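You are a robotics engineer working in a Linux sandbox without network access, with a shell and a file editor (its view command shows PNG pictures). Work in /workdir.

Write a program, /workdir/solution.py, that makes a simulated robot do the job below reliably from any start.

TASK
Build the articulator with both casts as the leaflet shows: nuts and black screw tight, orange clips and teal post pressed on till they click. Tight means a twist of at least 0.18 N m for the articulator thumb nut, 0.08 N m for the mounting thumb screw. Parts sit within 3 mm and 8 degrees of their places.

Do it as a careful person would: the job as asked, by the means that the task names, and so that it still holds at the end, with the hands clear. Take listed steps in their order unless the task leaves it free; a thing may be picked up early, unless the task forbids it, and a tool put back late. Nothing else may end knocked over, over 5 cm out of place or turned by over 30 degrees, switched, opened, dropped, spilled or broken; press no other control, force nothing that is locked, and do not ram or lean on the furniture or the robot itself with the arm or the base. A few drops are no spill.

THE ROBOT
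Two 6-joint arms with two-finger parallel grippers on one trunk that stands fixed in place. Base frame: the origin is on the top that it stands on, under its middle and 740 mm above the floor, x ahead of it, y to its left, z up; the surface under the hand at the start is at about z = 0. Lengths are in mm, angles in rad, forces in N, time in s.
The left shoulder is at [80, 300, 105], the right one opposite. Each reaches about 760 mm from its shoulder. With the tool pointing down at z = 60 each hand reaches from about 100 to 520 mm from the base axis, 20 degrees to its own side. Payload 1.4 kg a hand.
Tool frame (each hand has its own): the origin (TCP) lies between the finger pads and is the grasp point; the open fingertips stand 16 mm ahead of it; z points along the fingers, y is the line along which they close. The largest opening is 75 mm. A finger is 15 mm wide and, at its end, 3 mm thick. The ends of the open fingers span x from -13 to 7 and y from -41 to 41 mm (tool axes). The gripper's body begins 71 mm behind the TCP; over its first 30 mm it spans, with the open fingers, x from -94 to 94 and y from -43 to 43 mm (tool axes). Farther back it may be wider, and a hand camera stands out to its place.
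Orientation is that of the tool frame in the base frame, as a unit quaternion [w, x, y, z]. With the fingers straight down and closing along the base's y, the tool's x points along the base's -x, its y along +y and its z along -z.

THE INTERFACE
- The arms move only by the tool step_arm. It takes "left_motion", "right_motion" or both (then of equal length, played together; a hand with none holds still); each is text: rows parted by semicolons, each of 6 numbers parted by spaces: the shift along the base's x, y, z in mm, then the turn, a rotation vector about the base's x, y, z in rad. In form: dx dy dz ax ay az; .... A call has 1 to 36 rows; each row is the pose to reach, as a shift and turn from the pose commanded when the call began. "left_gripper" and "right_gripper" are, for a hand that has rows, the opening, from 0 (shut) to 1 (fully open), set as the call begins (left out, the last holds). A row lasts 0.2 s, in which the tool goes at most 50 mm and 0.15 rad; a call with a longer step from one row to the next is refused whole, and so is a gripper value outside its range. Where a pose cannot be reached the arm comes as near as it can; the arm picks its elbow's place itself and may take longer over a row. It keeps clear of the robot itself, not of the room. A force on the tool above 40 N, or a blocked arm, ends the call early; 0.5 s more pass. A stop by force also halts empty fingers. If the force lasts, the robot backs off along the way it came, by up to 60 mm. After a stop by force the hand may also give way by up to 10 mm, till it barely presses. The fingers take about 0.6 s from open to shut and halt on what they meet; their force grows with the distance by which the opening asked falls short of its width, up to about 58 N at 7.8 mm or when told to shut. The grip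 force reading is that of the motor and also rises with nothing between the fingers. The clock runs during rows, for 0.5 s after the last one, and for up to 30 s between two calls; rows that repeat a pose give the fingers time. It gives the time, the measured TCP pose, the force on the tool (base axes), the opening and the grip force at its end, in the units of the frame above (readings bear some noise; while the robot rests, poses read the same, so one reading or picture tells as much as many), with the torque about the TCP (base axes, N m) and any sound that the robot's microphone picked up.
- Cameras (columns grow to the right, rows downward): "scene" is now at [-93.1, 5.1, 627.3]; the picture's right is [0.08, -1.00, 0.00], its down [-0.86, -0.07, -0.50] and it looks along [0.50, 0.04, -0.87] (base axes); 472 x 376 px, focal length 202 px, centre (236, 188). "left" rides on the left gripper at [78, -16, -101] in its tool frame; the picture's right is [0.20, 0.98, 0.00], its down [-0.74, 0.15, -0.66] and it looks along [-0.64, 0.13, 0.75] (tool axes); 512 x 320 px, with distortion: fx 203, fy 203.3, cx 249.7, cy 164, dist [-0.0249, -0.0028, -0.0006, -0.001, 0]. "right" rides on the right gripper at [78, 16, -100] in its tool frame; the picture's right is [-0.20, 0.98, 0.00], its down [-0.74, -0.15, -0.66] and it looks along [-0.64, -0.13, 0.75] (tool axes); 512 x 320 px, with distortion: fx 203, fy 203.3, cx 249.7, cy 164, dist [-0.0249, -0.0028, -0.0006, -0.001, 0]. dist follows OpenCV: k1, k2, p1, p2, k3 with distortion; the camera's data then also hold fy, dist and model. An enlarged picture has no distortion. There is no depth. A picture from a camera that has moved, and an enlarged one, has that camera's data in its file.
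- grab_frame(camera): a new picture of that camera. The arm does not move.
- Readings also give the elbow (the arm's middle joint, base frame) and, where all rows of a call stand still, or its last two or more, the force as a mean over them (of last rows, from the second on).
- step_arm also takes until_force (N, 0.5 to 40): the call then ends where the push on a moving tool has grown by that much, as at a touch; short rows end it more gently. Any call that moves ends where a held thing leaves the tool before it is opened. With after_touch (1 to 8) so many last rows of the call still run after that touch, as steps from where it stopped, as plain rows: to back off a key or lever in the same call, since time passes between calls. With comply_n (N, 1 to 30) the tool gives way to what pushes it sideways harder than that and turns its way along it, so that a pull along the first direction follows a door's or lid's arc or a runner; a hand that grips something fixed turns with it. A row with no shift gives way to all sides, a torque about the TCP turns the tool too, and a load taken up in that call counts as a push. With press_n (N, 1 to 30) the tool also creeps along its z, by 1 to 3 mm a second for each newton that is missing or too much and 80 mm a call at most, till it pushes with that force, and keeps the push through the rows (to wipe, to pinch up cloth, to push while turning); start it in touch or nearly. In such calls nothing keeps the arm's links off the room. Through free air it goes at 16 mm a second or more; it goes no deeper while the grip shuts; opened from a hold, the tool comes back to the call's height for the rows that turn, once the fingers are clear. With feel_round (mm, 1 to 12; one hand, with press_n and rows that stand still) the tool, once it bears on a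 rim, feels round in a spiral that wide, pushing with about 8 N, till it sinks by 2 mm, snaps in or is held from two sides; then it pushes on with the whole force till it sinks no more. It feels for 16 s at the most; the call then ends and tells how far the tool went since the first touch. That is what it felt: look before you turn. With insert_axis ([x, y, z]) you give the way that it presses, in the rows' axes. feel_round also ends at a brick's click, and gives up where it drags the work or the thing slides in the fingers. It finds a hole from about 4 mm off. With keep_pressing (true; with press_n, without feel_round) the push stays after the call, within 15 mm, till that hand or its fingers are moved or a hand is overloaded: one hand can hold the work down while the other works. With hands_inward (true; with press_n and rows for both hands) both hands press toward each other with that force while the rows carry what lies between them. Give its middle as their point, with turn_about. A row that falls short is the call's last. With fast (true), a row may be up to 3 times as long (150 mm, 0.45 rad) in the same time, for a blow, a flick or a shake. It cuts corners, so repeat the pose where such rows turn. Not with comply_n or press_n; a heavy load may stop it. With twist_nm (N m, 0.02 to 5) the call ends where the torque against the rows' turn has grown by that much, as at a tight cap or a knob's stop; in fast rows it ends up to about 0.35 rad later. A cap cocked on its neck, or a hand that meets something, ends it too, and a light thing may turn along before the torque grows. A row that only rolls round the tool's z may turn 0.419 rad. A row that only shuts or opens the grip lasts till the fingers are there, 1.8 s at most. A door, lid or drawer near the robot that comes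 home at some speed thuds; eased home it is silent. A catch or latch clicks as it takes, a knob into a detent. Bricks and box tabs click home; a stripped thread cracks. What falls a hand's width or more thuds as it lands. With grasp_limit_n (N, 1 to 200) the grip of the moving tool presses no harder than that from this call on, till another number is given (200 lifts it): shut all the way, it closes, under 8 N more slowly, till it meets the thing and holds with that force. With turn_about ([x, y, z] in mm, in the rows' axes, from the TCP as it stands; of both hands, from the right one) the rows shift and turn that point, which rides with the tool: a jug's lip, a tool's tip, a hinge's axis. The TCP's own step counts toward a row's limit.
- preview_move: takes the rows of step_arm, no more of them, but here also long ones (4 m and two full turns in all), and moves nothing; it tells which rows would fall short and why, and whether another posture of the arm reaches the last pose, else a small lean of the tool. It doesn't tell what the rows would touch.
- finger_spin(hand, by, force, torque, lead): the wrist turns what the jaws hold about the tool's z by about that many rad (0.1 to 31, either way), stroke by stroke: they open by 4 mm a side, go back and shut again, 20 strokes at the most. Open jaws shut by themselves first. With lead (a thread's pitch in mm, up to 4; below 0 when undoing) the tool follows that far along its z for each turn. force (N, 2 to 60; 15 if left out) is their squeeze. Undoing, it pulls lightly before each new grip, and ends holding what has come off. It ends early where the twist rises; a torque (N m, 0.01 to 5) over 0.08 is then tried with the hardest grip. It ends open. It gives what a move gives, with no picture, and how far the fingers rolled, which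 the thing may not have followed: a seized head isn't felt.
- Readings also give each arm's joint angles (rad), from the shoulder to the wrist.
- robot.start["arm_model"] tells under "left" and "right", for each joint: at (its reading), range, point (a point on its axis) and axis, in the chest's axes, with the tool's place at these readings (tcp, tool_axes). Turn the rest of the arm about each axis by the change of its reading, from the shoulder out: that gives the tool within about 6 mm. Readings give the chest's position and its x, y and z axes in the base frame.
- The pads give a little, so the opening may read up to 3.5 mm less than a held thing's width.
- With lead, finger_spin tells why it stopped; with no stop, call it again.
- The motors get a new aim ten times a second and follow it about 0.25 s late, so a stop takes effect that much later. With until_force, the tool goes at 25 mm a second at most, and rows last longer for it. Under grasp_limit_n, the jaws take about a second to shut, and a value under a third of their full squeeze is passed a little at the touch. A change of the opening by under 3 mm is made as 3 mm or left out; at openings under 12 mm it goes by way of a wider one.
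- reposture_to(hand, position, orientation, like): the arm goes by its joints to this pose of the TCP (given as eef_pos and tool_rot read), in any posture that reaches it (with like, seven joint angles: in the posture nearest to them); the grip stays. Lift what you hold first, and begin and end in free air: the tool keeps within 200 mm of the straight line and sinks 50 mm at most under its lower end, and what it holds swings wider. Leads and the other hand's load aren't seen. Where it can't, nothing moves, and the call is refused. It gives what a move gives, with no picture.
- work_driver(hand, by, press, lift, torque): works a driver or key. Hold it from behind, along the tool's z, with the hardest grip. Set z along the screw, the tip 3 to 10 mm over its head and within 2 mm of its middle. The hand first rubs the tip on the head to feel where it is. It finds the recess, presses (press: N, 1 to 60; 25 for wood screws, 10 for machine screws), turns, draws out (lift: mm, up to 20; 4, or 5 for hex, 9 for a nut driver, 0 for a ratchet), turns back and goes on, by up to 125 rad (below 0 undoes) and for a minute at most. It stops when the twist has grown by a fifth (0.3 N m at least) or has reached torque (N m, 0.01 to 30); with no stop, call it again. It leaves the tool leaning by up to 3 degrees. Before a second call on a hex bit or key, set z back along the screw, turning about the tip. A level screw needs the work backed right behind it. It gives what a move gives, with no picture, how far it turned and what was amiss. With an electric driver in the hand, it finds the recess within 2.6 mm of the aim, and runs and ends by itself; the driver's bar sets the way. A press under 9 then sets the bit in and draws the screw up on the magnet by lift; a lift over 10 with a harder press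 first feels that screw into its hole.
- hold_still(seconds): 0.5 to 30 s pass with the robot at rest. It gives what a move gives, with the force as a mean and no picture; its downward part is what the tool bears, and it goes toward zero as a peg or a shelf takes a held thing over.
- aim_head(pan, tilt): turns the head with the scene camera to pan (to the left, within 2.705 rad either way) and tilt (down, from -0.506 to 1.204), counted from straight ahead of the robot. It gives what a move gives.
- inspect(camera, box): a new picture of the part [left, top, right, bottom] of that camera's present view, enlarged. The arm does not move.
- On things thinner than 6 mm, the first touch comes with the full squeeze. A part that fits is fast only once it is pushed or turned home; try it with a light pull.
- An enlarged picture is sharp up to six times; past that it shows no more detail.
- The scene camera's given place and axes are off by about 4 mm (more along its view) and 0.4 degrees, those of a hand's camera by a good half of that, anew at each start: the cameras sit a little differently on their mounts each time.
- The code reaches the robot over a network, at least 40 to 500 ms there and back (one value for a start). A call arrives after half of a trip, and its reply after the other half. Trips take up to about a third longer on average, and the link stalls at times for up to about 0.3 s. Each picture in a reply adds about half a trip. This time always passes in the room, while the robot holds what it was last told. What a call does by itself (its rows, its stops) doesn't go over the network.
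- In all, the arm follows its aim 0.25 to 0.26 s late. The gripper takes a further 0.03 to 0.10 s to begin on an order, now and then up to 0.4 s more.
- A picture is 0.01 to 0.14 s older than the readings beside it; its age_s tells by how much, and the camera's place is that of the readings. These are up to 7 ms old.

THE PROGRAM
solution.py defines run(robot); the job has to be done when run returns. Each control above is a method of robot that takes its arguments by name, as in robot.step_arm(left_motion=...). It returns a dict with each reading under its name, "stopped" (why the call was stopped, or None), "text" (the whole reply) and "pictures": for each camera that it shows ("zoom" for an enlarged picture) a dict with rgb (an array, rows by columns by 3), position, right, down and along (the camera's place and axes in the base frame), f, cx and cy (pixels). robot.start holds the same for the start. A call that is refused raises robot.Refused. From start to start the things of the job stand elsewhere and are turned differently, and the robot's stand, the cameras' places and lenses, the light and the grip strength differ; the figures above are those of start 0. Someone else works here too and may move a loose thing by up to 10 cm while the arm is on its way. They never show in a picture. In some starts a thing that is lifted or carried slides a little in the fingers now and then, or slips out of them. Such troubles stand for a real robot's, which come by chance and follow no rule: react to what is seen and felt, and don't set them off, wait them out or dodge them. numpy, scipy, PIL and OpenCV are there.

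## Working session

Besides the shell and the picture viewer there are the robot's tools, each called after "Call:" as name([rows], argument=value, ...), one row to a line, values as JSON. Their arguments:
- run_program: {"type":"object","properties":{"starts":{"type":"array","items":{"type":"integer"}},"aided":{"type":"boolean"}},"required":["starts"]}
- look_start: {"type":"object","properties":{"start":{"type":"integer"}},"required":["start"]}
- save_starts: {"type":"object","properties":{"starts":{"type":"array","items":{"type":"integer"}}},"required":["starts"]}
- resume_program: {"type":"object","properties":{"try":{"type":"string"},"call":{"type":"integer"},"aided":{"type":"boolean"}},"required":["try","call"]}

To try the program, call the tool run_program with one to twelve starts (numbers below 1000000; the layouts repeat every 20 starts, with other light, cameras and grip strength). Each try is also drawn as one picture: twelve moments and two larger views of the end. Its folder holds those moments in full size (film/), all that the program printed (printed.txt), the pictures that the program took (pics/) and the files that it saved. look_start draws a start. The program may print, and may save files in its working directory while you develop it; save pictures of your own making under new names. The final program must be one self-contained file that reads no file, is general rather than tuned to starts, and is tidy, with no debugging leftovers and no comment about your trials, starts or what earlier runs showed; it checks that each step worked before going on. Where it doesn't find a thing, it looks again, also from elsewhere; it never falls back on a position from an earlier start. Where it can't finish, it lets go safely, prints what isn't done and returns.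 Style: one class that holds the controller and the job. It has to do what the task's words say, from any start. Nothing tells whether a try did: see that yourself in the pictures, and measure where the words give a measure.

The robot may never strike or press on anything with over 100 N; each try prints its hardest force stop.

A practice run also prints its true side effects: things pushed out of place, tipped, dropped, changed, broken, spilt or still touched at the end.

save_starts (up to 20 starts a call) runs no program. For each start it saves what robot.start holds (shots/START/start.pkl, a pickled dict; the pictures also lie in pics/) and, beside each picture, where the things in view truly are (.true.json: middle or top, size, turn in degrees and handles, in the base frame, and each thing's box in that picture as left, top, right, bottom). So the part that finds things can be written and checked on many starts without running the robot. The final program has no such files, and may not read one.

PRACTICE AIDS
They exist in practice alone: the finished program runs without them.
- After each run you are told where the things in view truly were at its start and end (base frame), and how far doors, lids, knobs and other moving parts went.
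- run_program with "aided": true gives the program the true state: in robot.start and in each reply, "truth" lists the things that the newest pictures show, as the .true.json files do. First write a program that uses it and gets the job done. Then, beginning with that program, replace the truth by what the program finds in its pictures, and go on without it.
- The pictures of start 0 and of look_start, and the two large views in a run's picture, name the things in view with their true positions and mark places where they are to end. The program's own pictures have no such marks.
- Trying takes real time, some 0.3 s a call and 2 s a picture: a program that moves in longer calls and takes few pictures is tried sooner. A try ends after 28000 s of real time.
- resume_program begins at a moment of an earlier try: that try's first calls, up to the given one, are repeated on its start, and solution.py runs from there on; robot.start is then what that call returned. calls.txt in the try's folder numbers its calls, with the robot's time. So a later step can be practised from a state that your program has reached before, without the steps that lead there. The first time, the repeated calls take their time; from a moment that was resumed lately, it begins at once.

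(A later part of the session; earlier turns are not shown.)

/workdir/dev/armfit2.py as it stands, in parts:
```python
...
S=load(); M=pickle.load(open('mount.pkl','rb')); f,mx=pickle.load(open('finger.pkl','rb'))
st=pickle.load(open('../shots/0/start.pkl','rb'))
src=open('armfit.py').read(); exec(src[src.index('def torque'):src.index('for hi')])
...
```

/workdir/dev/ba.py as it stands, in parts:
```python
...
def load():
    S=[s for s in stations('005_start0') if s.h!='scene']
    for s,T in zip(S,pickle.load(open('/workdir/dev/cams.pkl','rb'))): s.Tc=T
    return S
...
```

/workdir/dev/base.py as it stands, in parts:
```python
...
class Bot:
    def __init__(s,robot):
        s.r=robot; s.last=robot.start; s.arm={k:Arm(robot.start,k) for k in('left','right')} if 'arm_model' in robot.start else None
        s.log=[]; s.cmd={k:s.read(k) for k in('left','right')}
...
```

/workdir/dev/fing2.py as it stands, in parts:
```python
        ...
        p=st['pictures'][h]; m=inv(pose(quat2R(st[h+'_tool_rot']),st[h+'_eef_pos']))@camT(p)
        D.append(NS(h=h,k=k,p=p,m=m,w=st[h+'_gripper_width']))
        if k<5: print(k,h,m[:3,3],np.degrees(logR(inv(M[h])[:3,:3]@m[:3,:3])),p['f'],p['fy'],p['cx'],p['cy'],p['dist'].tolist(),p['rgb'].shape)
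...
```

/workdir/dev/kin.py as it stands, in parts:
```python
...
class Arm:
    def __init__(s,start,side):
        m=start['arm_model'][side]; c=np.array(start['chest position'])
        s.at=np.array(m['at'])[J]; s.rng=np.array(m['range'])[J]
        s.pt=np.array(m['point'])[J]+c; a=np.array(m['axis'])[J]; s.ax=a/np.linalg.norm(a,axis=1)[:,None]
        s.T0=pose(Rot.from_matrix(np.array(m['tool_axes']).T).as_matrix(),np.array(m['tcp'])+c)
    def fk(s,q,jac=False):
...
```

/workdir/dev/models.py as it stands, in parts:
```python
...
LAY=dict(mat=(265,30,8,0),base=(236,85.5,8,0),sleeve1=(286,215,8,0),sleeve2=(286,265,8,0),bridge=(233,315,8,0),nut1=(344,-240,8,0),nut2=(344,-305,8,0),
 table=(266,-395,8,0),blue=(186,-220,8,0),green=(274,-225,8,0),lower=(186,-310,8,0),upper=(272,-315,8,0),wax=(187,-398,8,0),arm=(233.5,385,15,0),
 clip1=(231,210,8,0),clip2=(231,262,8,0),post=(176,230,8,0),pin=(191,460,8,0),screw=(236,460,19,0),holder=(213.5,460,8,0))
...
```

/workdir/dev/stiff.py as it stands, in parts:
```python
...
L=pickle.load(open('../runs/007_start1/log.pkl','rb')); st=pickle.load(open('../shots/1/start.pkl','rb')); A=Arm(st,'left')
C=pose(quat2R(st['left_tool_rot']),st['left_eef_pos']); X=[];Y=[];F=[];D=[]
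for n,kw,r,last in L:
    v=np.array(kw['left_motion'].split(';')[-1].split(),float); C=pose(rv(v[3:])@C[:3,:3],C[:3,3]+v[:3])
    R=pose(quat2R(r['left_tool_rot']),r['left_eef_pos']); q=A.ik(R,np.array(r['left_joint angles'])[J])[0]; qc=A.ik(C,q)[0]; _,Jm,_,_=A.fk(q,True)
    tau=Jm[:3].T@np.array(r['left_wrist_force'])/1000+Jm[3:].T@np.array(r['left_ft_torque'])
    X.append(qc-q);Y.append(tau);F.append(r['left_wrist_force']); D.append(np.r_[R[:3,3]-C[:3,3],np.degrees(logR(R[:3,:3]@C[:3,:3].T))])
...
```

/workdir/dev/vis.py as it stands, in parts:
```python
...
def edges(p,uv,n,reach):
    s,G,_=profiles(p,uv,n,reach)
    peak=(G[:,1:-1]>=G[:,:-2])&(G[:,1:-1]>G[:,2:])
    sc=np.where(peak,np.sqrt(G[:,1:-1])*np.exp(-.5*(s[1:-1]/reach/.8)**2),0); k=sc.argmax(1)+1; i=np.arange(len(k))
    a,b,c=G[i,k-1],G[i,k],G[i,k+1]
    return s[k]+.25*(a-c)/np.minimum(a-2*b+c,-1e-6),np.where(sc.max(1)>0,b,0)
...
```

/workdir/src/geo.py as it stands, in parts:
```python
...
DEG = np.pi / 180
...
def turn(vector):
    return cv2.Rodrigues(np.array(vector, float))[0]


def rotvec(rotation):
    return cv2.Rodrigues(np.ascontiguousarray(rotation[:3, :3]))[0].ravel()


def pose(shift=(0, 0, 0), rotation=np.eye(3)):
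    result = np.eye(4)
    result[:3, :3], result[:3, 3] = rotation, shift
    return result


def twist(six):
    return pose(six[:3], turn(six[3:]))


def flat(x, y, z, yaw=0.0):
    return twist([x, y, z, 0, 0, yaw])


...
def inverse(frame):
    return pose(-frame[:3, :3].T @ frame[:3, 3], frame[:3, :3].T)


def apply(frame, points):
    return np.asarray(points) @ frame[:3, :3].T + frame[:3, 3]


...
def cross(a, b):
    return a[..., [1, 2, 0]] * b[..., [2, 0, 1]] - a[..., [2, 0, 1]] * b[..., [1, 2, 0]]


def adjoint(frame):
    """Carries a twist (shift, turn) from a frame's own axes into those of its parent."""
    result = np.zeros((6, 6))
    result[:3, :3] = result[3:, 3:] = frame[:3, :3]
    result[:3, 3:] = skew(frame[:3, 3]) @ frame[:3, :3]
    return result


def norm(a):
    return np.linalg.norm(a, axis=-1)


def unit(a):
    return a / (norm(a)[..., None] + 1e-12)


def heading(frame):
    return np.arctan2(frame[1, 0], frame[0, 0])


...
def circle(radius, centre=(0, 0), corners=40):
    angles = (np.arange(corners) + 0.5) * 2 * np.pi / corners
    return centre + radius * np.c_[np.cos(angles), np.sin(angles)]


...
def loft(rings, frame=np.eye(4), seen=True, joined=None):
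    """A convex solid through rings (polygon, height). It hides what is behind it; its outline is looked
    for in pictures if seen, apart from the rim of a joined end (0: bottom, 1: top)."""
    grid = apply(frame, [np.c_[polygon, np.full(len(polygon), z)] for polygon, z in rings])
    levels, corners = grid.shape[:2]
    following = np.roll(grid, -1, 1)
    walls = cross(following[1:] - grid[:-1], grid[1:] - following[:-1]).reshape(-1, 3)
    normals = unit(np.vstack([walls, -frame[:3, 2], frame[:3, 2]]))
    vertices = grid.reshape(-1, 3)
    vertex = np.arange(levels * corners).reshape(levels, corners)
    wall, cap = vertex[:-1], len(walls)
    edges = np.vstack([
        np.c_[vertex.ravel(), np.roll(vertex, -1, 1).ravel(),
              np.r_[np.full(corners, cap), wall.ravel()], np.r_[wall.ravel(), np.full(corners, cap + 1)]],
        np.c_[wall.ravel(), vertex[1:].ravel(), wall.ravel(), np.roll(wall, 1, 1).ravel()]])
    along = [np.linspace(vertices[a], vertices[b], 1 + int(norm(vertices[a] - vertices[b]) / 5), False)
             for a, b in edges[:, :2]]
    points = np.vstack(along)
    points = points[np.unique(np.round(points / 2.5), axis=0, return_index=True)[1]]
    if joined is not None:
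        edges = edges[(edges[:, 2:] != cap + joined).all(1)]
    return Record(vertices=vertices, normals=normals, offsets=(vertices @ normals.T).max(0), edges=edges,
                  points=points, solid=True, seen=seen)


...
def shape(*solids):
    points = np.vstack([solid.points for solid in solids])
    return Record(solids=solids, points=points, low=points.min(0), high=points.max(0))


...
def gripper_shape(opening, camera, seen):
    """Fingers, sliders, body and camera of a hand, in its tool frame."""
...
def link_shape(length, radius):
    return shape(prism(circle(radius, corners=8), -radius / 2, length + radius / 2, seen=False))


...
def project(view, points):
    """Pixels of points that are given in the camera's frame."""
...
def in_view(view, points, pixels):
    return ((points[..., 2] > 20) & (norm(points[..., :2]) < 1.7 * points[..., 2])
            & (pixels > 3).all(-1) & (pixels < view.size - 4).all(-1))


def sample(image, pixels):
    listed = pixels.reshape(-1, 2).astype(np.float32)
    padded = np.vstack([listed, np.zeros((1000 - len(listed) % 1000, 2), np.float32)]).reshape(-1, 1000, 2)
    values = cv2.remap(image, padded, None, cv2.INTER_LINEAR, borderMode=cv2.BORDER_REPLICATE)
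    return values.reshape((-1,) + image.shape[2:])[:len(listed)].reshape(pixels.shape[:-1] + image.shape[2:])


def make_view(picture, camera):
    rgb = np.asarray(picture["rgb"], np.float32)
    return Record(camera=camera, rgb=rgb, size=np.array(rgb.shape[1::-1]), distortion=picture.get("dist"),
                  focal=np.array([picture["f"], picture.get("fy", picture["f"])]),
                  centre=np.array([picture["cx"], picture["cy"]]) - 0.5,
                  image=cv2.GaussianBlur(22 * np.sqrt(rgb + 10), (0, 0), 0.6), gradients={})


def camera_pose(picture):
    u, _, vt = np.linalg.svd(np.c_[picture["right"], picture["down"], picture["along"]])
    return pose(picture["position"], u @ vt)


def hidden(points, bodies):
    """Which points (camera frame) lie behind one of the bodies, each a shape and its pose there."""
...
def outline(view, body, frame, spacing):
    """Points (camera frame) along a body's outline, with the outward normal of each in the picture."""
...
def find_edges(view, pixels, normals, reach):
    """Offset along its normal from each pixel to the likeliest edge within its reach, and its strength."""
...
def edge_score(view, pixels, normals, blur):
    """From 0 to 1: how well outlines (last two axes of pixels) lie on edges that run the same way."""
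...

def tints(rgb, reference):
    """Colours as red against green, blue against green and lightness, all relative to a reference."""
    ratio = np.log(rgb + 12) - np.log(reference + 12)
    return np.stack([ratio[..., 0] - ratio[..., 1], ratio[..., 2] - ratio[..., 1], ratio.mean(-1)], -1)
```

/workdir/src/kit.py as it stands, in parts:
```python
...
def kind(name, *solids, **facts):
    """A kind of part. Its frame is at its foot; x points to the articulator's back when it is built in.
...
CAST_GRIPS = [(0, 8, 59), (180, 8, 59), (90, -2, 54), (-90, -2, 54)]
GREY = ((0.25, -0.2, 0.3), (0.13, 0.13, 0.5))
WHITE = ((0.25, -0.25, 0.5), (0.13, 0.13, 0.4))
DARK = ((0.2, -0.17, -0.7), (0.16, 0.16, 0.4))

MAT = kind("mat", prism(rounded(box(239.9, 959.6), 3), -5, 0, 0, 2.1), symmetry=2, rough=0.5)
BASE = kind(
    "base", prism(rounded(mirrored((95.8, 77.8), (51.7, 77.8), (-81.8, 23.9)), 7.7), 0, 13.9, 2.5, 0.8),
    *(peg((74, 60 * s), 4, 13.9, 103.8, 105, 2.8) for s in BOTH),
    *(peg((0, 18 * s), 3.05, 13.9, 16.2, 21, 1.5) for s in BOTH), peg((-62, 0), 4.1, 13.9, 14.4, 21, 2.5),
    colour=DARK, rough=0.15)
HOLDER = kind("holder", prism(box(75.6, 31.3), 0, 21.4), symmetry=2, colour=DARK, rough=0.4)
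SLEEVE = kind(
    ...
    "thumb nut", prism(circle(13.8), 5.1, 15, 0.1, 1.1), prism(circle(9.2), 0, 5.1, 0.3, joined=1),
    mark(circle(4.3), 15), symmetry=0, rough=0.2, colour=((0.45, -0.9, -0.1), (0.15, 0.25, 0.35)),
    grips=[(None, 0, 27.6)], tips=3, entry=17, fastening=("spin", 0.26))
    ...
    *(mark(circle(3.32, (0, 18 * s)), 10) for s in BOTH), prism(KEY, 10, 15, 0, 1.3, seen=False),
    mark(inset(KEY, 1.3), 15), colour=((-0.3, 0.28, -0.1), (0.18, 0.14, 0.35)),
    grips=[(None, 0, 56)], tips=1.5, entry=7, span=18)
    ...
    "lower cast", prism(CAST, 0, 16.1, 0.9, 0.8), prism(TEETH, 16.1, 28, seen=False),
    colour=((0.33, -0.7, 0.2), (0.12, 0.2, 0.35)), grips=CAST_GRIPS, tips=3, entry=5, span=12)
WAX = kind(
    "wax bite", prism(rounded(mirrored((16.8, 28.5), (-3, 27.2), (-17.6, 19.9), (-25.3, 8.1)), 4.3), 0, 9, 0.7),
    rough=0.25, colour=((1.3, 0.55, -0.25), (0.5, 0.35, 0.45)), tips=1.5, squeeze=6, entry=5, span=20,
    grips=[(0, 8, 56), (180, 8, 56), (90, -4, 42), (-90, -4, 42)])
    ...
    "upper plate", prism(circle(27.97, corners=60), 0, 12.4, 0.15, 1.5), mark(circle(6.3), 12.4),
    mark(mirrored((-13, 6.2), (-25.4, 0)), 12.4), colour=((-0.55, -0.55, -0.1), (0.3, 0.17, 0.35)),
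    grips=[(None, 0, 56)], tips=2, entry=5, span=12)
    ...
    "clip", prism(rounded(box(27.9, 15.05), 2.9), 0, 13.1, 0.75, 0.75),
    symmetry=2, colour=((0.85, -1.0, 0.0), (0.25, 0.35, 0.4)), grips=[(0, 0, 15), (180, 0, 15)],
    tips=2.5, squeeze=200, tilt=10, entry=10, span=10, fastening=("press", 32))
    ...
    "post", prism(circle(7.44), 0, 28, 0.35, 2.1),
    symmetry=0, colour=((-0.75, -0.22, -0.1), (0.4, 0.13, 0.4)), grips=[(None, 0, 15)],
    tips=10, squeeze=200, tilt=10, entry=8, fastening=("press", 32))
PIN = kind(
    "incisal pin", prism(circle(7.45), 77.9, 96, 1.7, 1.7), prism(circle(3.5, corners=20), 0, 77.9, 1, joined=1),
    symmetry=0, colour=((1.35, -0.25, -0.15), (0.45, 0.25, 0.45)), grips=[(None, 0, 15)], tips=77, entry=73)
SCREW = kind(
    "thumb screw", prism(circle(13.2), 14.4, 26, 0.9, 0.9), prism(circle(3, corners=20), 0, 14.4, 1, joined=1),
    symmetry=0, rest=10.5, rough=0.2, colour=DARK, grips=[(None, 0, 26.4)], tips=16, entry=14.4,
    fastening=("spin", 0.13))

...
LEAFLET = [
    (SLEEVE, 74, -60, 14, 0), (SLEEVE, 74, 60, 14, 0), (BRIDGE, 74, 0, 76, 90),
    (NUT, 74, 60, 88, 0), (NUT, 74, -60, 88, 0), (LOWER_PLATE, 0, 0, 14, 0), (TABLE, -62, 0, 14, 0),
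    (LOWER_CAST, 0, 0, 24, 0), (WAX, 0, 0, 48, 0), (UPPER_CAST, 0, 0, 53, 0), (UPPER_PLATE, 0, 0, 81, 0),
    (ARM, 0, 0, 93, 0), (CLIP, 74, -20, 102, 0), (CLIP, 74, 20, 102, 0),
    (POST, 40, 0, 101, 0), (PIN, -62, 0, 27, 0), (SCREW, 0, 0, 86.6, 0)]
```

```bash
cd /workdir/src; python3 - <<'E'
import re
t=open('kit.py').read()
t=t.replace('''GREY = ((0.25, -0.2, 0.3), (0.13, 0.13, 0.5))
WHITE = ((0.25, -0.25, 0.5), (0.13, 0.13, 0.4))
DARK = ((0.2, -0.17, -0.7), (0.16, 0.16, 0.4))
''','''GREY = ((0.15, -0.11, 0.25), (0.08, 0.07, 0.48))
WHITE = ((0.19, -0.17, 0.45), (0.08, 0.07, 0.42))
''')
for a,b in [('colour=DARK, rough=0.15','colour=((0.13, -0.1, -0.4), (0.07, 0.07, 0.28)), rough=0.15'),
 ('symmetry=2, colour=DARK, rough=0.4)','symmetry=2, rough=0.4,\n              colour=((0.05, -0.05, -0.8), (0.09, 0.09, 0.48)))'),
 ('((0.45, -0.9, -0.1), (0.15, 0.25, 0.35))','((0.31, -0.64, -0.2), (0.13, 0.22, 0.45))'),
 ('((-0.3, 0.28, -0.1), (0.18, 0.14, 0.35))','((-0.32, 0.33, -0.1), (0.16, 0.14, 0.35))'),
 ('((0.33, -0.7, 0.2), (0.12, 0.2, 0.35))','((0.25, -0.52, 0.15), (0.09, 0.14, 0.42))'),
 ('((1.3, 0.55, -0.25), (0.5, 0.35, 0.45))','((0.88, 0.38, 0), (0.35, 0.22, 0.5))'),
 ('((-0.55, -0.55, -0.1), (0.3, 0.17, 0.35))','((-0.55, -0.53, -0.17), (0.27, 0.17, 0.35))'),
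 ('((0.85, -1.0, 0.0), (0.25, 0.35, 0.4))','((0.62, -0.8, -0.1), (0.17, 0.32, 0.48))'),
 ('((-0.75, -0.22, -0.1), (0.4, 0.13, 0.4))','((-0.72, -0.13, -0.35), (0.32, 0.13, 0.45))'),
 ('((1.35, -0.25, -0.15), (0.45, 0.25, 0.45))','((1.05, -0.28, -0.35), (0.32, 0.22, 0.45))'),
 ('rough=0.2, colour=DARK, grips=[(None, 0, 26.4)], tips=16, entry=14.4,\n    fast','rough=0.2, colour=((0.17, -0.15, -0.8), (0.08, 0.07, 0.42)),\n    grips=[(None, 0, 26.4)], tips=16, entry=14.4, fast')]:
    assert a in t,a; t=t.replace(a,b)
open('kit.py','w').write(t)
E
cat > see.py <<'E'


# ---------------------------------------------------------------------------------------------- the robot

JOINTS = [0, 1, 3, 4, 5, 6]                                    # the real ones among the seven that are read
LINK_WEIGHTS = 9.81e-3 * np.array([0, 1.47, 0.98, 0.47, 0.4, 0.7])     # N m for each mm of lever
SAG = DEG * np.array([0, 0.055, 0.12, 0.5, 1.0, 0])           # bending behind the encoders, for each N m
PLAY = DEG * np.array([0.12, 0.07, 0.07, 0.12, 0.12, 0.12])   # what a joint's reading is off by, anew each move
STICKING = np.array([7, 11, 10, 12, 10, 8]) / 1000            # a joint's way back that undoes its friction
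LINKS = [link_shape(60, 50), link_shape(264, 42), link_shape(252, 38), link_shape(110, 45)]
WIDEST = 75.0
MAT_TOP = 8.0


class Builder:
    """The controller and the job."""

    def __init__(self, robot):
        self.robot = robot
        self.random = np.random.default_rng(0)
        self.state, self.spread = np.zeros(0), np.zeros((0, 0))
        self.hands = [self.new_hand(side) for side in ("left", "right")]
        self.head = self.new_frame("scene", None, np.eye(4), [4, 4, 8], [0.4] * 3)
        self.mat, self.base, self.holder = (self.new_thing(k, k.name) for k in (MAT, BASE, HOLDER))
        self.parts = [self.new_thing(step[0], f"{step[0].name} ({n + 1})") for n, step in enumerate(LEAFLET)]
        self.things = [self.mat, self.base, self.holder] + self.parts
        self.mat_colours = {}
        self.done = 0
        self.read(robot.start)

    # ------------------------------------------------------------------ what is known, and how well

    def new_slot(self, deviations, values=0.0):
        first = len(self.state)
        self.state = np.r_[self.state, values + np.zeros(6)]
        self.spread = np.pad(self.spread, (0, 6))
        self.spread[first:, first:] = np.diag(np.square(deviations))
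        return slice(first, first + 6)

    def new_frame(self, name, parent, anchor, shift=(0, 0, 0), degrees=(0, 0, 0)):
        slot = self.new_slot(np.r_[shift, DEG * np.array(degrees)])
        return Record(name=name, parent=parent, anchor=anchor, slot=slot)

    def new_thing(self, its_kind, name):
        thing = self.new_frame(name, None, None)
        thing.kind, thing.known = its_kind, False
        return thing

    def new_hand(self, side):
        start = self.robot.start
        model = start["arm_model"][side]
        points = np.array(model["point"])[JOINTS]
        u, _, vt = np.linalg.svd(np.transpose(model["tool_axes"]))
        low, high = np.array(model["range"])[JOINTS].T
        hand = Record(
            name=side, zero=np.array(model["at"])[JOINTS], low=low + 0.04, high=high - 0.04,
            points=points - points[0], axes=unit(np.array(model["axis"])[JOINTS]),
            tool=pose(model["tcp"] - points[0], u @ vt), held=None, body=None, lag=np.zeros(6),
            foot=self.new_frame("foot", None, pose(points[0] + start["chest position"]), [5] * 3, [1.2] * 3),
            offset=self.new_slot([3 * DEG] * 6), sag=self.new_slot(0.5 * SAG, SAG), play=self.new_slot(PLAY))
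        hand.joints = hand.aim = np.array(start[side + "_joint angles"])[JOINTS]
        read_pose = hand.foot.anchor @ self.kinematics(hand, hand.joints)[0]
        mount = inverse(read_pose) @ camera_pose(start["pictures"][side])
        hand.camera = self.new_frame(side, hand, mount, [2.5] * 3, [0.4] * 3)
        return hand

    def forget(self, slot, deviations):
        self.state[slot] = self.spread[slot] = self.spread[:, slot] = 0
        self.spread[slot, slot] = np.diag(np.square(deviations))

    def loosen(self, frame, shift, degrees, axes=np.eye(4)):
        """Allows for a frame having moved by about so much, along and about axes given in the frame."""
        carry = adjoint(axes) * np.r_[shift, DEG * np.array(degrees)]
        self.spread[frame.slot, frame.slot] += carry @ carry.T

    def assume(self, thing, where, shift, degrees):
        thing.parent, thing.anchor, thing.known = None, where, True
        self.forget(thing.slot, np.r_[shift, DEG * np.array(degrees)])

    def attach(self, thing, parent):
        """From now on the thing rides with the parent (None: with nothing), where it is now."""
        (where, its_rates), (parent_pose, parent_rates) = self.locate(thing), self.locate(parent)
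        change = np.eye(len(self.state))
        change[thing.slot] = adjoint(inverse(where)) @ (its_rates - parent_rates)
        self.spread = change @ self.spread @ change.T
        self.state[thing.slot] = 0
        thing.parent, thing.anchor = parent, inverse(parent_pose) @ where

    def expect(self, thing, relative, shift, degrees):
        """Takes in that a thing lies at about this pose in its parent's frame."""
        miss = inverse(thing.anchor @ twist(self.state[thing.slot])) @ relative
        noise = np.diag(np.square(np.r_[shift, DEG * np.array(degrees)]))
        gain = self.spread[:, thing.slot] @ np.linalg.inv(self.spread[thing.slot, thing.slot] + noise)
        self.state += gain @ np.r_[miss[:3, 3], rotvec(miss)]
        self.spread -= gain @ self.spread[thing.slot]

    @staticmethod
    def kinematics(hand, joints):
        """The tool's pose and the joints' points and axes for a perfect arm, in its foot's frame."""
        frame, points, axes = np.eye(4), [], []
        for point, axis, angle in zip(hand.points, hand.axes, joints - hand.zero):
            points.append(apply(frame, point))
            axes.append(frame[:3, :3] @ axis)
            rotation = turn(axis * angle)
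            frame = frame @ pose(point - rotation @ point, rotation)
        return frame @ hand.tool, np.array(points), np.array(axes)

    def posture(self, hand, joints):
        """The true arm at these readings: tool pose, joint points, joint screws and gravity's torques."""
        tool, points, axes = self.kinematics(hand, joints)
        centres = np.vstack([points[0], (points[1:4] + points[2:5]) / 2, points[5], apply(tool, [-44, 0, -85])])
        levers = np.array([LINK_WEIGHTS[j:] @ (centres[j:] - points[j]) for j in range(6)])
        torques = (cross(levers, np.array([0, 0, -1.0])) * axes).sum(1)
        bent = joints + self.state[hand.offset] + self.state[hand.sag] * torques
        tool, points, axes = self.kinematics(hand, bent)
        foot = hand.foot.anchor @ twist(self.state[hand.foot.slot])
        points, axes = apply(foot, points), axes @ foot[:3, :3].T
        return foot @ tool, points, np.c_[cross(points, axes), axes].T, torques

    def joints(self, hand):
        return hand.joints + self.state[hand.play]

    def locate(self, frame):
        """The pose of a frame or a hand's tool, and the twist (base axes) that each state entry gives it."""
        if frame is None:
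            return np.eye(4), np.zeros((6, len(self.state)))
        if frame in self.hands:
            where, _, screws, torques = self.posture(frame, self.joints(frame))
            rates = self.locate(frame.foot)[1]
            rates[:, frame.offset] = rates[:, frame.play] = screws
            rates[:, frame.sag] = screws * torques
            return where, rates
        where, rates = self.locate(frame.parent)
        where = where @ frame.anchor @ twist(self.state[frame.slot])
        rates[:, frame.slot] += adjoint(where)
        return where, rates

    def where(self, frame):
        return self.locate(frame)[0]

    def relative(self, frame, to):
        """As locate, but in another frame's axes."""
        (where, rates), (other, other_rates) = self.locate(frame), self.locate(to)
        return inverse(other) @ where, adjoint(inverse(other)) @ (rates - other_rates)

    def links(self, hand, joints):
        """Column, upper arm, forearm and wrist as shapes with their poses."""
        points = self.posture(hand, joints)[1]
        ends = [(points[0] - [0, 0, 30], points[0]), points[1:3], points[2:4], points[[3, 5]]]
        turns = [cross(np.array([0, 0, 1.0]), unit(b - a)) for a, b in ends]
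        return [(link, pose(a, turn(unit(axis) * np.arctan2(norm(axis), unit(b - a)[2]))))
                for link, (a, b), axis in zip(LINKS, ends, turns)]

    def read(self, reply):
        for hand in self.hands:
            joints = np.array(reply[hand.name + "_joint angles"])[JOINTS]
            if (joints != hand.joints).any():
                self.forget(hand.play, PLAY)
                self.spread[hand.offset, hand.offset] += np.diag(np.abs(joints - hand.joints)) * (0.04 * DEG) ** 2
            hand.joints, hand.force = joints, np.array(reply[hand.name + "_wrist_force"])
            hand.width = reply[hand.name + "_gripper_width"]
            hand.body = gripper_shape(max(hand.width, 0.5), hand.camera.anchor, seen=True)

    def call(self, control, **arguments):
        reply = getattr(self.robot, control)(**arguments)
        if "left_joint angles" in reply:
            self.read(reply)
        return reply

    # ------------------------------------------------------------------ fitting the models to a picture

    def shown(self):
        return [t for t in self.things if t.known and (t.parent is not self.base or self.base.known)]

    def bodies(self, view, without=()):
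        """All that may hide something in this view, as shapes with their poses in the camera's frame."""
        found = [(t.kind.shape, self.where(t)) for t in self.shown() if t is not self.mat and t not in without]
        for hand in self.hands:
            found += [(hand.body, self.where(hand))] + self.links(hand, self.joints(hand))
        back = inverse(self.where(view.camera))
        return [(body, back @ where) for body, where in found]

    def outlines(self, view, things, spacing=4, fingers=False):
        """The visible outline of each thing, and if asked of the empty fingers before a hand's camera."""
        wanted = [(t, t.kind.shape, t.kind.rough) for t in things]
        hand = view.camera.parent
        if fingers and hand and not hand.held:
            wanted.append((hand, hand.body, 0.25))
        found = []
        for frame, body, rough in wanted:
            where, rates = self.relative(frame, view.camera)
            points, normals = outline(view, body, where, spacing)
            found.append(Record(frame=frame, points=points, normals=normals, rates=rates, rough=rough))
        visible = ~hidden(np.vstack([line.points for line in found]), self.bodies(view))
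        for line in found:
            keep, visible = np.split(visible, [len(line.points)])
            line.points, line.normals = line.points[keep], line.normals[keep]
        return [line for line in found if len(line.points) > 3]

    def snap(self, view, things, rates, tries=600):
        """Searches the twists that the state's doubt allows for the one that puts the things' outlines best
        on edges, and moves the state there. Rates tells what twist the state gives them. Returns the score."""
        lines = self.outlines(view, things)
        if not lines:
            return 0.0
        every = 1 + sum(len(line.points) for line in lines) // 220
        points = np.vstack([line.points for line in lines])[::every]
        normals = np.vstack([line.normals for line in lines])[::every]
        values, vectors = np.linalg.eigh(rates @ self.spread @ rates.T)
        scale = np.sqrt(np.maximum(values, 1e-12))

        def pixels(draws):
            six = (draws * scale) @ vectors.T
            return project(view, points + six[:, None, :3] + cross(six[:, None, 3:], points))

        draws = self.random.normal(size=(tries, 6))
        draws[0] = 0
        extent = np.median(norm(pixels(draws[:50]) - project(view, points)))
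        step = 0.4
        while True:
            blur = 4 if extent * step > 7 else 2 if extent * step > 2.5 else 1
            scores = edge_score(view, pixels(draws), normals, blur) - 0.001 * (draws ** 2).sum(1)
            best = np.argsort(-scores)[:tries // 30]
            if extent * step < 0.3:
                break
            draws = np.vstack([draws[best], np.repeat(draws[best], 29, 0)
                               + step * self.random.normal(size=(29 * len(best), 6))])
            step *= 0.55
        self.state += self.spread @ rates.T @ vectors @ (draws[best[0]] / scale)
        return scores[best[0]]

    def measure(self, view, share, origin):
        """Each outline's offsets to the edges found near it, as linear equations in the state less origin.

        Three more unknowns for each outline take up what lighting and blur do to all its points alike."""
        lines = self.outlines(view, self.shown(), fingers=True)
        for line in lines:
            points, pixels = line.points, project(view, line.points)
            slopes = np.stack([((project(view, points + 0.01 * axis) - pixels) * line.normals).sum(1)
                               for axis in np.eye(3)], 1) / 0.01
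            rows = np.c_[slopes, cross(points, slopes)]
            line.noise = np.hypot(0.3, line.rough * norm(slopes))
            doubt = np.sqrt(np.abs(((rows @ (line.rates @ self.spread @ line.rates.T)) * rows).sum(1)))
            line.reach = 1.2 + 2.5 * line.noise + share * np.minimum(2.5 * doubt, 4 + view.focal[0] / 100)
            line.offsets, strength = find_edges(view, pixels, line.normals, line.reach)
            line.valid = strength > 9
            line.target = line.offsets + rows @ (line.rates @ (self.state - origin))
            line.rows = np.c_[rows, line.noise[:, None] * np.c_[np.full(len(rows), 0.5), 0.35 * line.normals]]
            line.misses = line.offsets
        return lines

    def fit(self, view, origin):
        """One Kalman step from the state origin, begun at the present state. Returns, for each thing with
        enough of it in view, the share of its outline that lies on edges."""
        size = len(self.state)
        for share in (1, 0.5, 0.2, 0):
            lines = self.measure(view, share, origin)
            for _ in range(4):
                information, pull, solved = np.zeros((size, size)), np.zeros(size), []
                for line in lines:
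                    weights = line.valid / line.noise ** 2 / (1 + len(line.noise) / 60)
                    weights = weights / (1 + (line.misses / (0.35 * line.reach)) ** 2) ** 2
                    normal = line.rows.T @ np.c_[line.rows, line.target].__mul__(weights[:, None])
                    extra = np.linalg.solve(normal[6:, 6:9] + np.eye(3), normal[6:])
                    reduced = normal[:6] - normal[:6, 6:9] @ extra
                    information += line.rates.T @ reduced[:, :6] @ line.rates
                    pull += line.rates.T @ reduced[:, 9]
                    solved.append(extra)
                posterior = np.linalg.solve(np.eye(size) + self.spread @ information, self.spread)
                self.state = origin + posterior @ pull
                for line, extra in zip(lines, solved):
                    six = line.rates @ (self.state - origin)
                    line.misses = line.target - line.rows @ np.r_[six, extra[:, 9] - extra[:, :6] @ six]
        self.spread = (posterior + posterior.T) / 2
        return {line.frame.name: np.mean(line.valid & (np.abs(line.misses) < 2.2 * line.noise))
                for line in lines if len(line.points) >= 14}

    def take_in(self, view):
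        """Corrects the state with a picture. Loose things that aren't where they were become unknown."""
        origin, prior = self.state.copy(), self.spread.copy()
        slid = False
        while True:
            still = [t for t in self.shown() if t.parent not in self.hands]
            rates = self.relative(self.mat, view.camera)[1]
            if np.trace(rates[3:] @ prior @ rates[3:].T) > (0.8 * DEG) ** 2:
                self.snap(view, still, rates, 3000)
            held = view.camera.parent and view.camera.parent.held
            if slid and held.known:
                self.snap(view, [held], self.relative(held, view.camera)[1], 1500)
            view.support = support = self.fit(view, origin)
            shares = [support[t.name] for t in still if t.name in support]
            if shares and max(shares) < 0.55:
                self.state, self.spread = origin, prior
                return False
            missing = [t for t in self.shown() if support.get(t.name, 1) < 0.4
                       and t is not self.mat and t.parent is not self.base]
            if held and held.known and not slid:
                change = (self.state - origin)[held.slot]
                slid = held in missing or change @ np.linalg.pinv(prior[held.slot, held.slot]) @ change > 14
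                if slid:
                    self.state, self.spread = origin.copy(), prior
                    self.loosen(held, (4, 0.5, 4), (2, 8, 2), inverse(held.anchor) @ up(8))
                    prior = self.spread.copy()
                    continue
            if not missing:
                return True
            for thing in missing:
                thing.known = False
            self.state, self.spread = origin.copy(), prior.copy()

    # ------------------------------------------------------------------ finding things

    def mat_colour(self, view):
        """The mat's colour as this camera sees it."""
        spots = self.random.uniform(-1, 1, (4000, 3)) * [110, 470, 0]
        spots = apply(self.relative(self.mat, view.camera)[0], spots)
        pixels = project(view, spots)
        free = in_view(view, spots, pixels) & ~hidden(spots, self.bodies(view))
        if free.sum() > 60:
            colours = sample(view.rgb, pixels[free])
            blueness = np.log(colours[:, 2] + 12) - np.log(colours[:, 0] + 12)
            colours = colours[(blueness > 0.17) & (blueness < 0.55)]
            if len(colours) > 0.3 * free.sum():
                self.mat_colours[view.camera.name] = np.median(colours, 0)
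        return self.mat_colours.get(view.camera.name, self.mat_colours.get("scene"))

    def colour_map(self, view, thing):
        """1 where the picture has the thing's colour, 0 where not, and in between where that can't be told."""
        middle, spread = thing.kind.colour
        colours = tints(cv2.GaussianBlur(view.rgb, (0, 0), 0.8), self.mat_colour(view))
        result = (np.abs(colours - middle) < spread).all(-1).astype(np.float32)
        stands_in = [self.holder] if thing.kind in (PIN, SCREW) else []
        for body, frame in self.bodies(view, stands_in):
            for solid in body.solids:
                points = apply(frame, solid.points)
                points = points[(points[:, 2] > 10) & (norm(points[:, :2]) < 1.75 * points[:, 2])]
                if len(points) > 2:
                    cv2.fillConvexPoly(result, cv2.convexHull(np.int32(np.round(project(view, points)))), 0.5)
        result[[0, -1]] = result[:, [0, -1]] = 0.5
        return result

    def candidates(self, view, thing):
        """Poses on the mat in which the thing would cover pixels of its own colour, the best first."""
        its_kind, colours = thing.kind, self.colour_map(view, thing)
        solid = its_kind.shape.solids[0]
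        centre = (solid.vertices.min(0) + solid.vertices.max(0)) / 2
        inner = self.random.permutation(solid.points - centre)[:60]
        inner *= np.resize([0.88, 0.88, 0.6], len(inner))[:, None]
        radius = norm(solid.vertices[:, :2] - centre[:2]).max()
        step = np.clip(radius / 8, 1.5, 4)
        to_camera = self.relative(self.mat, view.camera)[0]
        xs, ys = np.meshgrid(np.arange(-170, 170, step), np.arange(-530, 530, step))
        spots = np.c_[xs.ravel(), ys.ravel(), np.full(xs.size, its_kind.rest + centre[2])]
        seen = apply(to_camera, spots)
        pixels = project(view, seen)
        nearby = cv2.blur(np.float32(colours == 1), (1 + int(view.focal[0] / 40),) * 2)
        spots = spots[in_view(view, seen, pixels) & (sample(nearby, pixels) > 0.15)]
        period = 2 * np.pi / max(its_kind.symmetry, 1)
        found = [np.zeros((0, 5))]
        for yaw in np.arange(0, period, step / radius) if its_kind.symmetry else [0.0]:
            offsets = apply(flat(0, 0, 0, yaw), inner)
            scores = sample(colours, project(view, apply(to_camera, spots[:, None] + offsets))).mean(1)
            found.append(np.c_[spots, np.full(len(spots), yaw), scores][scores > 0.68])
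        found, chosen = np.vstack(found), []
        while len(found) and len(chosen) < 16:
            best = found[found[:, 4].argmax()]
            chosen.append(self.where(self.mat) @ flat(*best[:4]) @ pose(-centre))
            turned = np.abs((found[:, 3] - best[3] + period / 2) % period - period / 2)
            found = found[(norm(found[:, :2] - best[:2]) > 0.5 * radius) | (turned > 20 * DEG)]
        return [where for where in chosen if all(
            gap(its_kind.shape, where, t.kind.shape, self.where(t)) > -3 for t in self.shown()
            if t not in (self.mat, self.holder))]

    def seek(self, view, thing):
        """Looks for an unknown thing anywhere on the mat in this view."""
        state, spread, former = self.state.copy(), self.spread.copy(), thing.anchor
        turning, rated = (1 if thing.kind.symmetry else 0), []
        for where in self.candidates(view, thing):
            for shift, degrees in ((3, 12), (1.5, 3)):
                self.assume(thing, where, (shift, shift, 0), (0, 0, degrees * turning))
                rates = adjoint(inverse(self.where(view.camera))) @ self.locate(thing)[1]
                score = self.snap(view, [thing], rates, 300)
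                where = self.where(thing)
            rated.append((score, where))
        for _, where in sorted(rated, key=lambda pair: -pair[0])[:2]:
            self.state, self.spread = state.copy(), spread.copy()
            self.assume(thing, where, (2, 2, 0.05), (0.05, 0.05, 3 * turning))
            whole = len(outline(view, thing.kind.shape, self.relative(thing, view.camera)[0], 4)[0])
            in_sight = sum(len(line.points) for line in self.outlines(view, [thing]))
            if in_sight > 0.5 * whole and self.fit_alone(view, thing) > 0.62:
                return True
        self.state, self.spread, thing.anchor, thing.known = state, spread, former, False
        return False

    def fit_alone(self, view, thing):
        """Fits one thing to a picture that has been taken in already."""
        others = [t for t in self.shown() if t is not thing]
        return self.fit(view, self.state.copy()).get(thing.name, 0)

    def seek_all(self, view):
        """Looks for every unknown thing, the large ones first so that they can't be taken for small ones."""
        unknown = [t for t in self.things[1:] if not t.known and t.parent is None]
        for thing in sorted(unknown, key=lambda t: -norm((t.kind.shape.high - t.kind.shape.low)[:2])):
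            if thing.kind is not SCREW or self.holder.known:
                self.seek(view, thing)

    def find_mat(self, picture):
        """Finds the blue mat in a picture of the head's camera."""
        self.head.anchor = camera_pose(picture)
        view = make_view(picture, self.head)
        xs, ys = np.meshgrid(np.arange(0, 640, 4.0), np.arange(-720, 720, 4.0))
        spots = apply(inverse(self.head.anchor), np.dstack([xs, ys, np.full(xs.shape, MAT_TOP)]))
        colours = np.log(sample(view.rgb, project(view, spots)) + 12)
        blue = (colours[..., 2] - colours[..., 0] > 0.21) & (colours[..., 2] - colours[..., 1] > 0.06)
        blue = cv2.morphologyEx(np.uint8(blue), cv2.MORPH_OPEN, np.ones((4, 4), np.uint8))
        _, labels, facts, _ = cv2.connectedComponentsWithStats(blue)
        if len(facts) < 2:
            return False
        largest = labels == 1 + facts[1:, cv2.CC_STAT_AREA].argmax()
        (x, y), sides, degrees = cv2.minAreaRect(np.float32(np.c_[xs[largest], ys[largest]]))
        where = flat(x, y, MAT_TOP, DEG * ((degrees + 90 * (sides[0] > sides[1]) + 90) % 180 - 90))
        self.assume(self.mat, where, (4, 10 + abs(960 - max(sides)) / 3, 0), (0, 0, 1))
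        self.snap(view, [self.mat], self.relative(self.mat, self.head)[1], 1500)
        self.mat.known = self.fit(view, self.state.copy()).get("mat", 0) > 0.55
        if self.mat.known:
            self.mat_colour(view)
        return self.mat.known
E
python3 - <<'E'
t=open('/workdir/src/see.py').read()
t=t.replace("line.rows.T @ np.c_[line.rows, line.target].__mul__(weights[:, None])","(line.rows.T * weights) @ np.c_[line.rows, line.target]")
a=t.index("    def fit_alone"); b=t.index("    def seek_all")
t=t[:a]+t[b:]
t=t.replace("self.fit_alone(view, thing) > 0.62","self.fit(view, self.state.copy(), [thing]).get(thing.name, 0) > 0.62")
t=t.replace("def fit(self, view, origin):","def fit(self, view, origin, only=None):").replace("self.measure(view, share, origin)","self.measure(view, share, origin, only)")
t=t.replace("def measure(self, view, share, origin):","def measure(self, view, share, origin, only):").replace("self.outlines(view, self.shown(), fingers=True)","self.outlines(view, only or self.shown(), fingers=not only)")
open('/workdir/src/see.py','w').write(t)
E
cat > ../dev/load.py <<'E'
import pickle,sys,time,os,json,glob
exec(''.join(open(f'/workdir/src/{n}.py').read() for n in('geo','kit','see','act','dbg') if os.path.exists(f'/workdir/src/{n}.py')))
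E
cat > dbg.py <<'E'


np.set_printoptions(precision=2, suppress=True, linewidth=220)
def overlay(b, view, sc=2):
    im = cv2.resize(view.rgb.astype(np.uint8), None, fx=sc, fy=sc, interpolation=cv2.INTER_CUBIC)
    for l in b.outlines(view, b.shown(), 5, True):
        for u in (project(view, l.points) + .5) * sc - .5:
            cv2.circle(im, (int(round(u[0] * 8)), int(round(u[1] * 8))), 7, (255, 0, 0), -1, cv2.LINE_AA, 3)
    return im
def tile(ims, cols, out):
    w = max(i.shape[1] for i in ims); h = max(i.shape[0] for i in ims)
    W = np.zeros((h * ((len(ims) + cols - 1) // cols), w * cols, 3), np.uint8)
    for k, i in enumerate(ims): W[k // cols * h:k // cols * h + i.shape[0], k % cols * w:k % cols * w + i.shape[1]] = i
    cv2.imwrite(out, W[..., ::-1])
def fmt(T): return np.r_[T[:3, 3], rotvec(T) / DEG]
def short(n): return n.split()[0][:3] + (n[n.index('(') + 1:-1] if '(' in n else '')
def sup(view): return ' '.join(f'{short(k)}:{int(100*v)}' for k, v in getattr(view, 'support', {}).items())
E
cd ../dev; cat > t1.py <<'E'
from load import *
ims=[]
for i in range(20):
    st=pickle.load(open(f'../shots/{i}/start.pkl','rb')); b=Builder(Record(start=st)); t=time.time()
    print(i,b.find_mat(st['pictures']['scene']),fmt(b.where(b.mat)),round(time.time()-t,2))
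E
python3 t1.py
```

```text
0 True [266.73  25.82   8.     0.     0.     0.15] 0.18
1 True [ 272.91 -154.16    8.      0.      0.      0.28] 0.24
2 True [ 263.28 -174.96    8.      0.      0.      0.54] 0.26
3 True [ 270.95 -184.68    8.      0.      0.      0.93] 0.24
4 True [263.69 160.81   8.     0.     0.    -0.  ] 0.24
5 False [ 566.15 -214.72    8.      0.      0.    -92.44] 0.2
6 True [ 260.68 -170.98    8.      0.      0.      0.36] 0.24
7 True [ 621.42 -222.64    8.      0.      0.    -90.29] 0.2
8 True [264.76  29.99   8.     0.     0.    -0.48] 0.13
9 True [271.54  29.15   8.     0.     0.     0.12] 0.15
10 True [265.22  31.7    8.     0.     0.     0.07] 0.15
11 True [262.67  23.2    8.     0.     0.    -0.05] 0.25
12 True [266.09  26.98   8.     0.     0.     0.19] 0.27
13 True [270.5   21.17   8.     0.     0.     0.2 ] 0.14
14 True [ 264.19 -106.27    8.      0.      0.      0.71] 0.28
15 True [ 259.9  -184.68    8.      0.      0.      0.78] 0.24
16 True [265.62  31.52   8.     0.     0.    -0.11] 0.13
17 True [258.22  28.78   8.     0.     0.    -0.33] 0.22
18 False [ 640.92 -218.41    8.      0.      0.    -88.36] 0.19
19 True [268.07  28.7    8.     0.     0.     0.  ] 0.16
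```

```bash
cd /workdir/dev; cat > t1b.py <<'E'
from load import *
ims=[]
for i in (0,1,4,5,7,18):
    st=pickle.load(open(f'../shots/{i}/start.pkl','rb')); p=st['pictures']['scene']; view=make_view(p,None)
    xs, ys = np.meshgrid(np.arange(0, 640, 4.0), np.arange(-720, 720, 4.0))
    spots = apply(inverse(camera_pose(p)), np.dstack([xs, ys, np.full(xs.shape, MAT_TOP)]))
    im=sample(view.rgb, project(view, spots)); colours = np.log(im + 12)
    blue = (colours[..., 2] - colours[..., 0] > 0.21) & (colours[..., 2] - colours[..., 1] > 0.06)
    ims+=[cv2.resize(np.uint8(np.vstack([im.transpose(1,0,2)[::-1,::-1],np.dstack([blue.T[::-1,::-1]*255]*3)])),None,fx=1.4,fy=1.4)]
tile(ims,3,'../pics/m.png')
E
python3 t1b.py
```

```text
(no output)
```

View /workdir/pics/m.png

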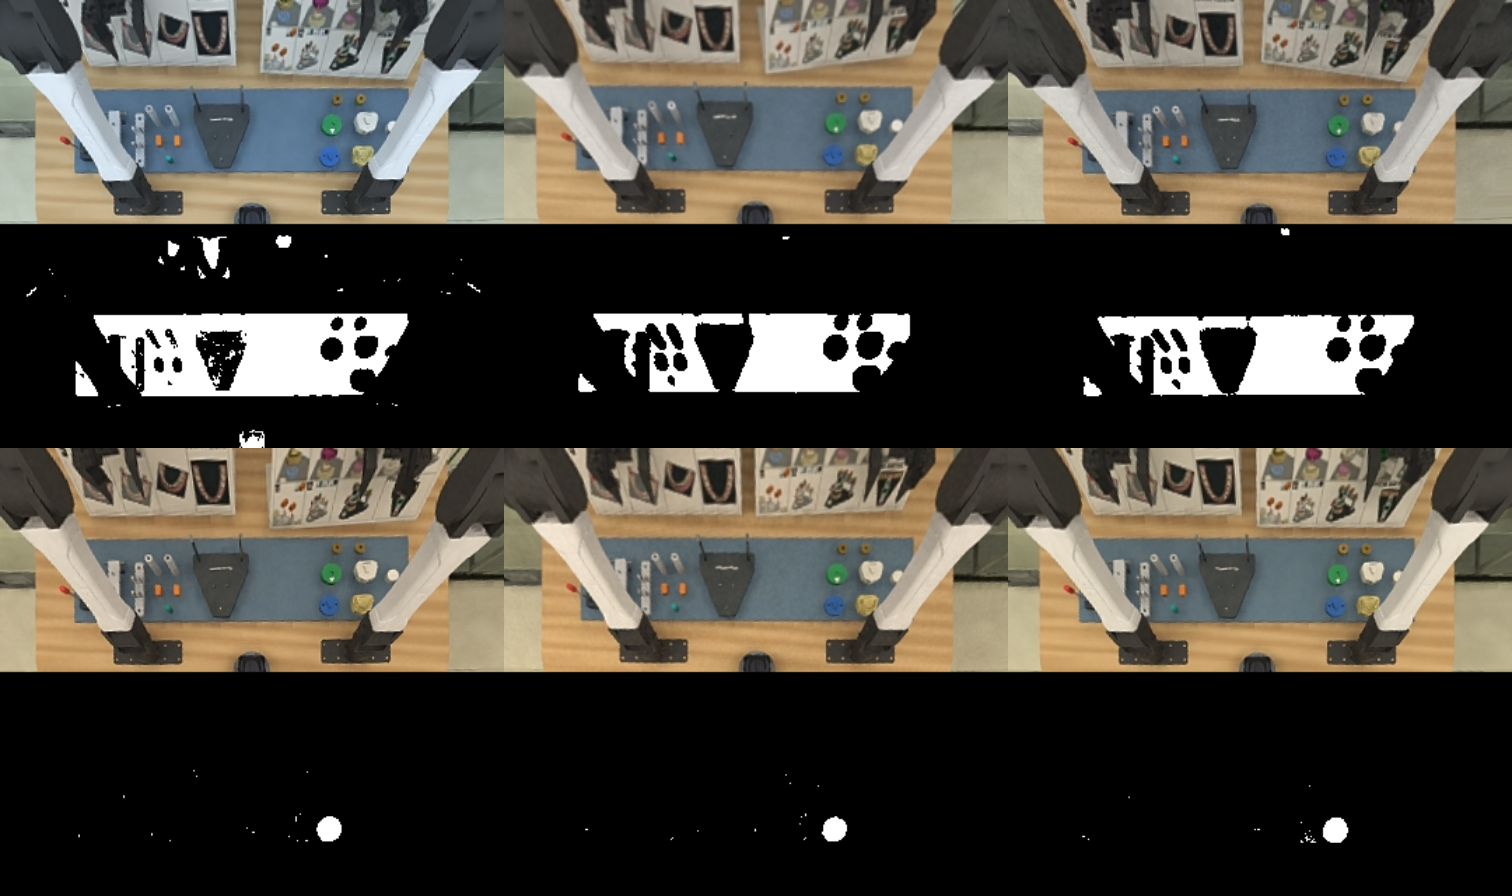

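```bash
cd /workdir/src; python3 - <<'E'
t=open('see.py').read()
a=t.index("        xs, ys = np.meshgrid(np.arange(0, 640"); b=t.index("        self.snap(view, [self.mat]")
t=t[:a]+'''        grid = np.dstack(np.meshgrid(np.arange(-320, 321, 4.0), np.arange(-720, 721, 4.0), [0.0]))
        best, level = 0.0, None
        for degrees in sorted(range(-30, 31, 2), key=abs):
            frame = flat(300, 0, MAT_TOP, degrees * DEG)
            blue = blueness(sample(view.rgb, project(view, apply(inverse(self.head.anchor) @ frame, grid))))
            level = np.percentile(blue, 91) if level is None else level
            cover = cv2.blur(np.float32(np.abs(blue - level) < 0.07), (60, 240), borderType=cv2.BORDER_CONSTANT)
            if cover.max() > best:
                best, where = cover.max(), frame @ pose(grid[cover > cover.max() - 0.002].mean(0))
        if best < 0.3:
            return False
        self.assume(self.mat, where, (4, 12, 0), (0, 0, 1))
'''+t[b:]
t=t.replace('''            blueness = np.log(colours[:, 2] + 12) - np.log(colours[:, 0] + 12)
            colours = colours[(blueness > 0.17) & (blueness < 0.55)]
            if len(colours) > 0.3 * free.sum():
                self.mat_colours[view.camera.name] = np.median(colours, 0)
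''','''            ranked = colours[np.argsort(blueness(colours))]
            self.mat_colours[view.camera.name] = np.median(ranked[len(ranked) // 2:-len(ranked) // 5], 0)
''').replace("free.sum() > 60","free.sum() > 100")
open('see.py','w').write(t)
t=open('geo.py').read()
t=t.replace('''def tints(''','''def blueness(rgb):
    return np.log(rgb[..., 2] + 12) - np.log(rgb[..., 0] + 12)


def tints(''')
open('geo.py','w').write(t)
E
cd ../dev; python3 t1.py; cat > t2.py <<'E'
from load import *
import models
st=pickle.load(open('../shots/0/start.pkl','rb')); b=Builder(Record(start=st)); t0=time.time()
def pic(run,n):
    f=glob.glob(f'../runs/{run}/pics/{n:03d}_*.png')[0]; p=json.load(open(f[:-3]+'json')); p['rgb']=cv2.imread(f)[...,::-1]; return p
TR=[(n,np.array(v[:3])) for n,v in models.LAY.items()]
def report():
    for t in b.things:
        if t.known:
            T=b.where(t); n,p=min(TR,key=lambda x:norm(x[1]-T[:3,3])); print(f'   {t.name:18s}{n:8s}',T[:3,3]-p,round(heading(T)/DEG,1))
print(b.find_mat(pic('003_start0',12))); ims=[]
for n in (13,14,16,15):
    v=make_view(pic('003_start0',n),b.head); ok=b.take_in(v); b.seek_all(v); print(n,ok,sup(v),[short(t.name) for t in b.things if t.known],time.time()-t0); ims.append(overlay(b,v))
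report(); tile(ims,2,'../pics/m.png')
L=pickle.load(open('../runs/005_start0/log.pkl','rb')); ims=[]; k=0
for n,kw,r,last in L:
    if 'left_eef_pos' in r: b.read(r); k=0
    elif kw['camera']!='scene':
        k+=1
        if k>2: continue
        h=b.hands[kw['camera']=='right']; v=make_view(list(r['pictures'].values())[0],h.camera); T0=b.where(h); t0=time.time(); ok=b.take_in(v); t1=time.time()
        if ok: b.seek_all(v)
        print(h.name,k,ok,fmt(inverse(T0)@b.where(h)),sup(v),'?',[short(t.name) for t in b.things if not t.known],round(t1-t0,1),round(time.time()-t1,1))
        if len(ims)<6: ims.append(overlay(b,v,1.25))
report(); tile(ims,3,'../pics/m2.png')
for h in b.hands: print(b.state[h.offset]/DEG,b.state[h.sag]/DEG,b.state[h.foot.slot],b.state[h.camera.slot])
E

```

```text
0 True [265.11  28.11   8.     0.     0.     0.16] 0.19
1 True [269.97  29.86   8.     0.     0.    -0.14] 0.17
2 True [262.83  36.45   8.     0.     0.     0.11] 0.19
3 True [266.94  26.44   8.     0.     0.     0.22] 0.22
4 True [264.06  33.75   8.     0.     0.     0.05] 0.18
5 True [262.87  32.29   8.     0.     0.     0.23] 0.18
6 True [260.68  34.03   8.     0.     0.     0.17] 0.2
7 True [263.65  26.58   8.     0.     0.    -0.15] 0.17
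8 True [262.66  30.68   8.     0.     0.    -0.36] 0.17
9 True [269.53  31.08   8.     0.     0.     0.03] 0.18
10 True [262.89  33.4    8.     0.     0.     0.08] 0.19
11 True [262.53  24.13   8.     0.     0.    -0.11] 0.21
12 True [264.85  30.38   8.     0.     0.     0.1 ] 0.2
13 True [268.35  24.83   8.     0.     0.     0.48] 0.17
14 True [264.45  33.49   8.     0.     0.     0.16] 0.19
15 True [259.16  28.43   8.     0.     0.     0.44] 0.18
16 True [264.32  33.67   8.     0.     0.    -0.13] 0.18
17 True [258.66  28.9    8.     0.     0.    -0.31] 0.2
18 True [260.6   37.91   8.     0.     0.    -0.09] 0.17
19 True [266.44  31.33   8.     0.     0.     0.03] 0.21
```

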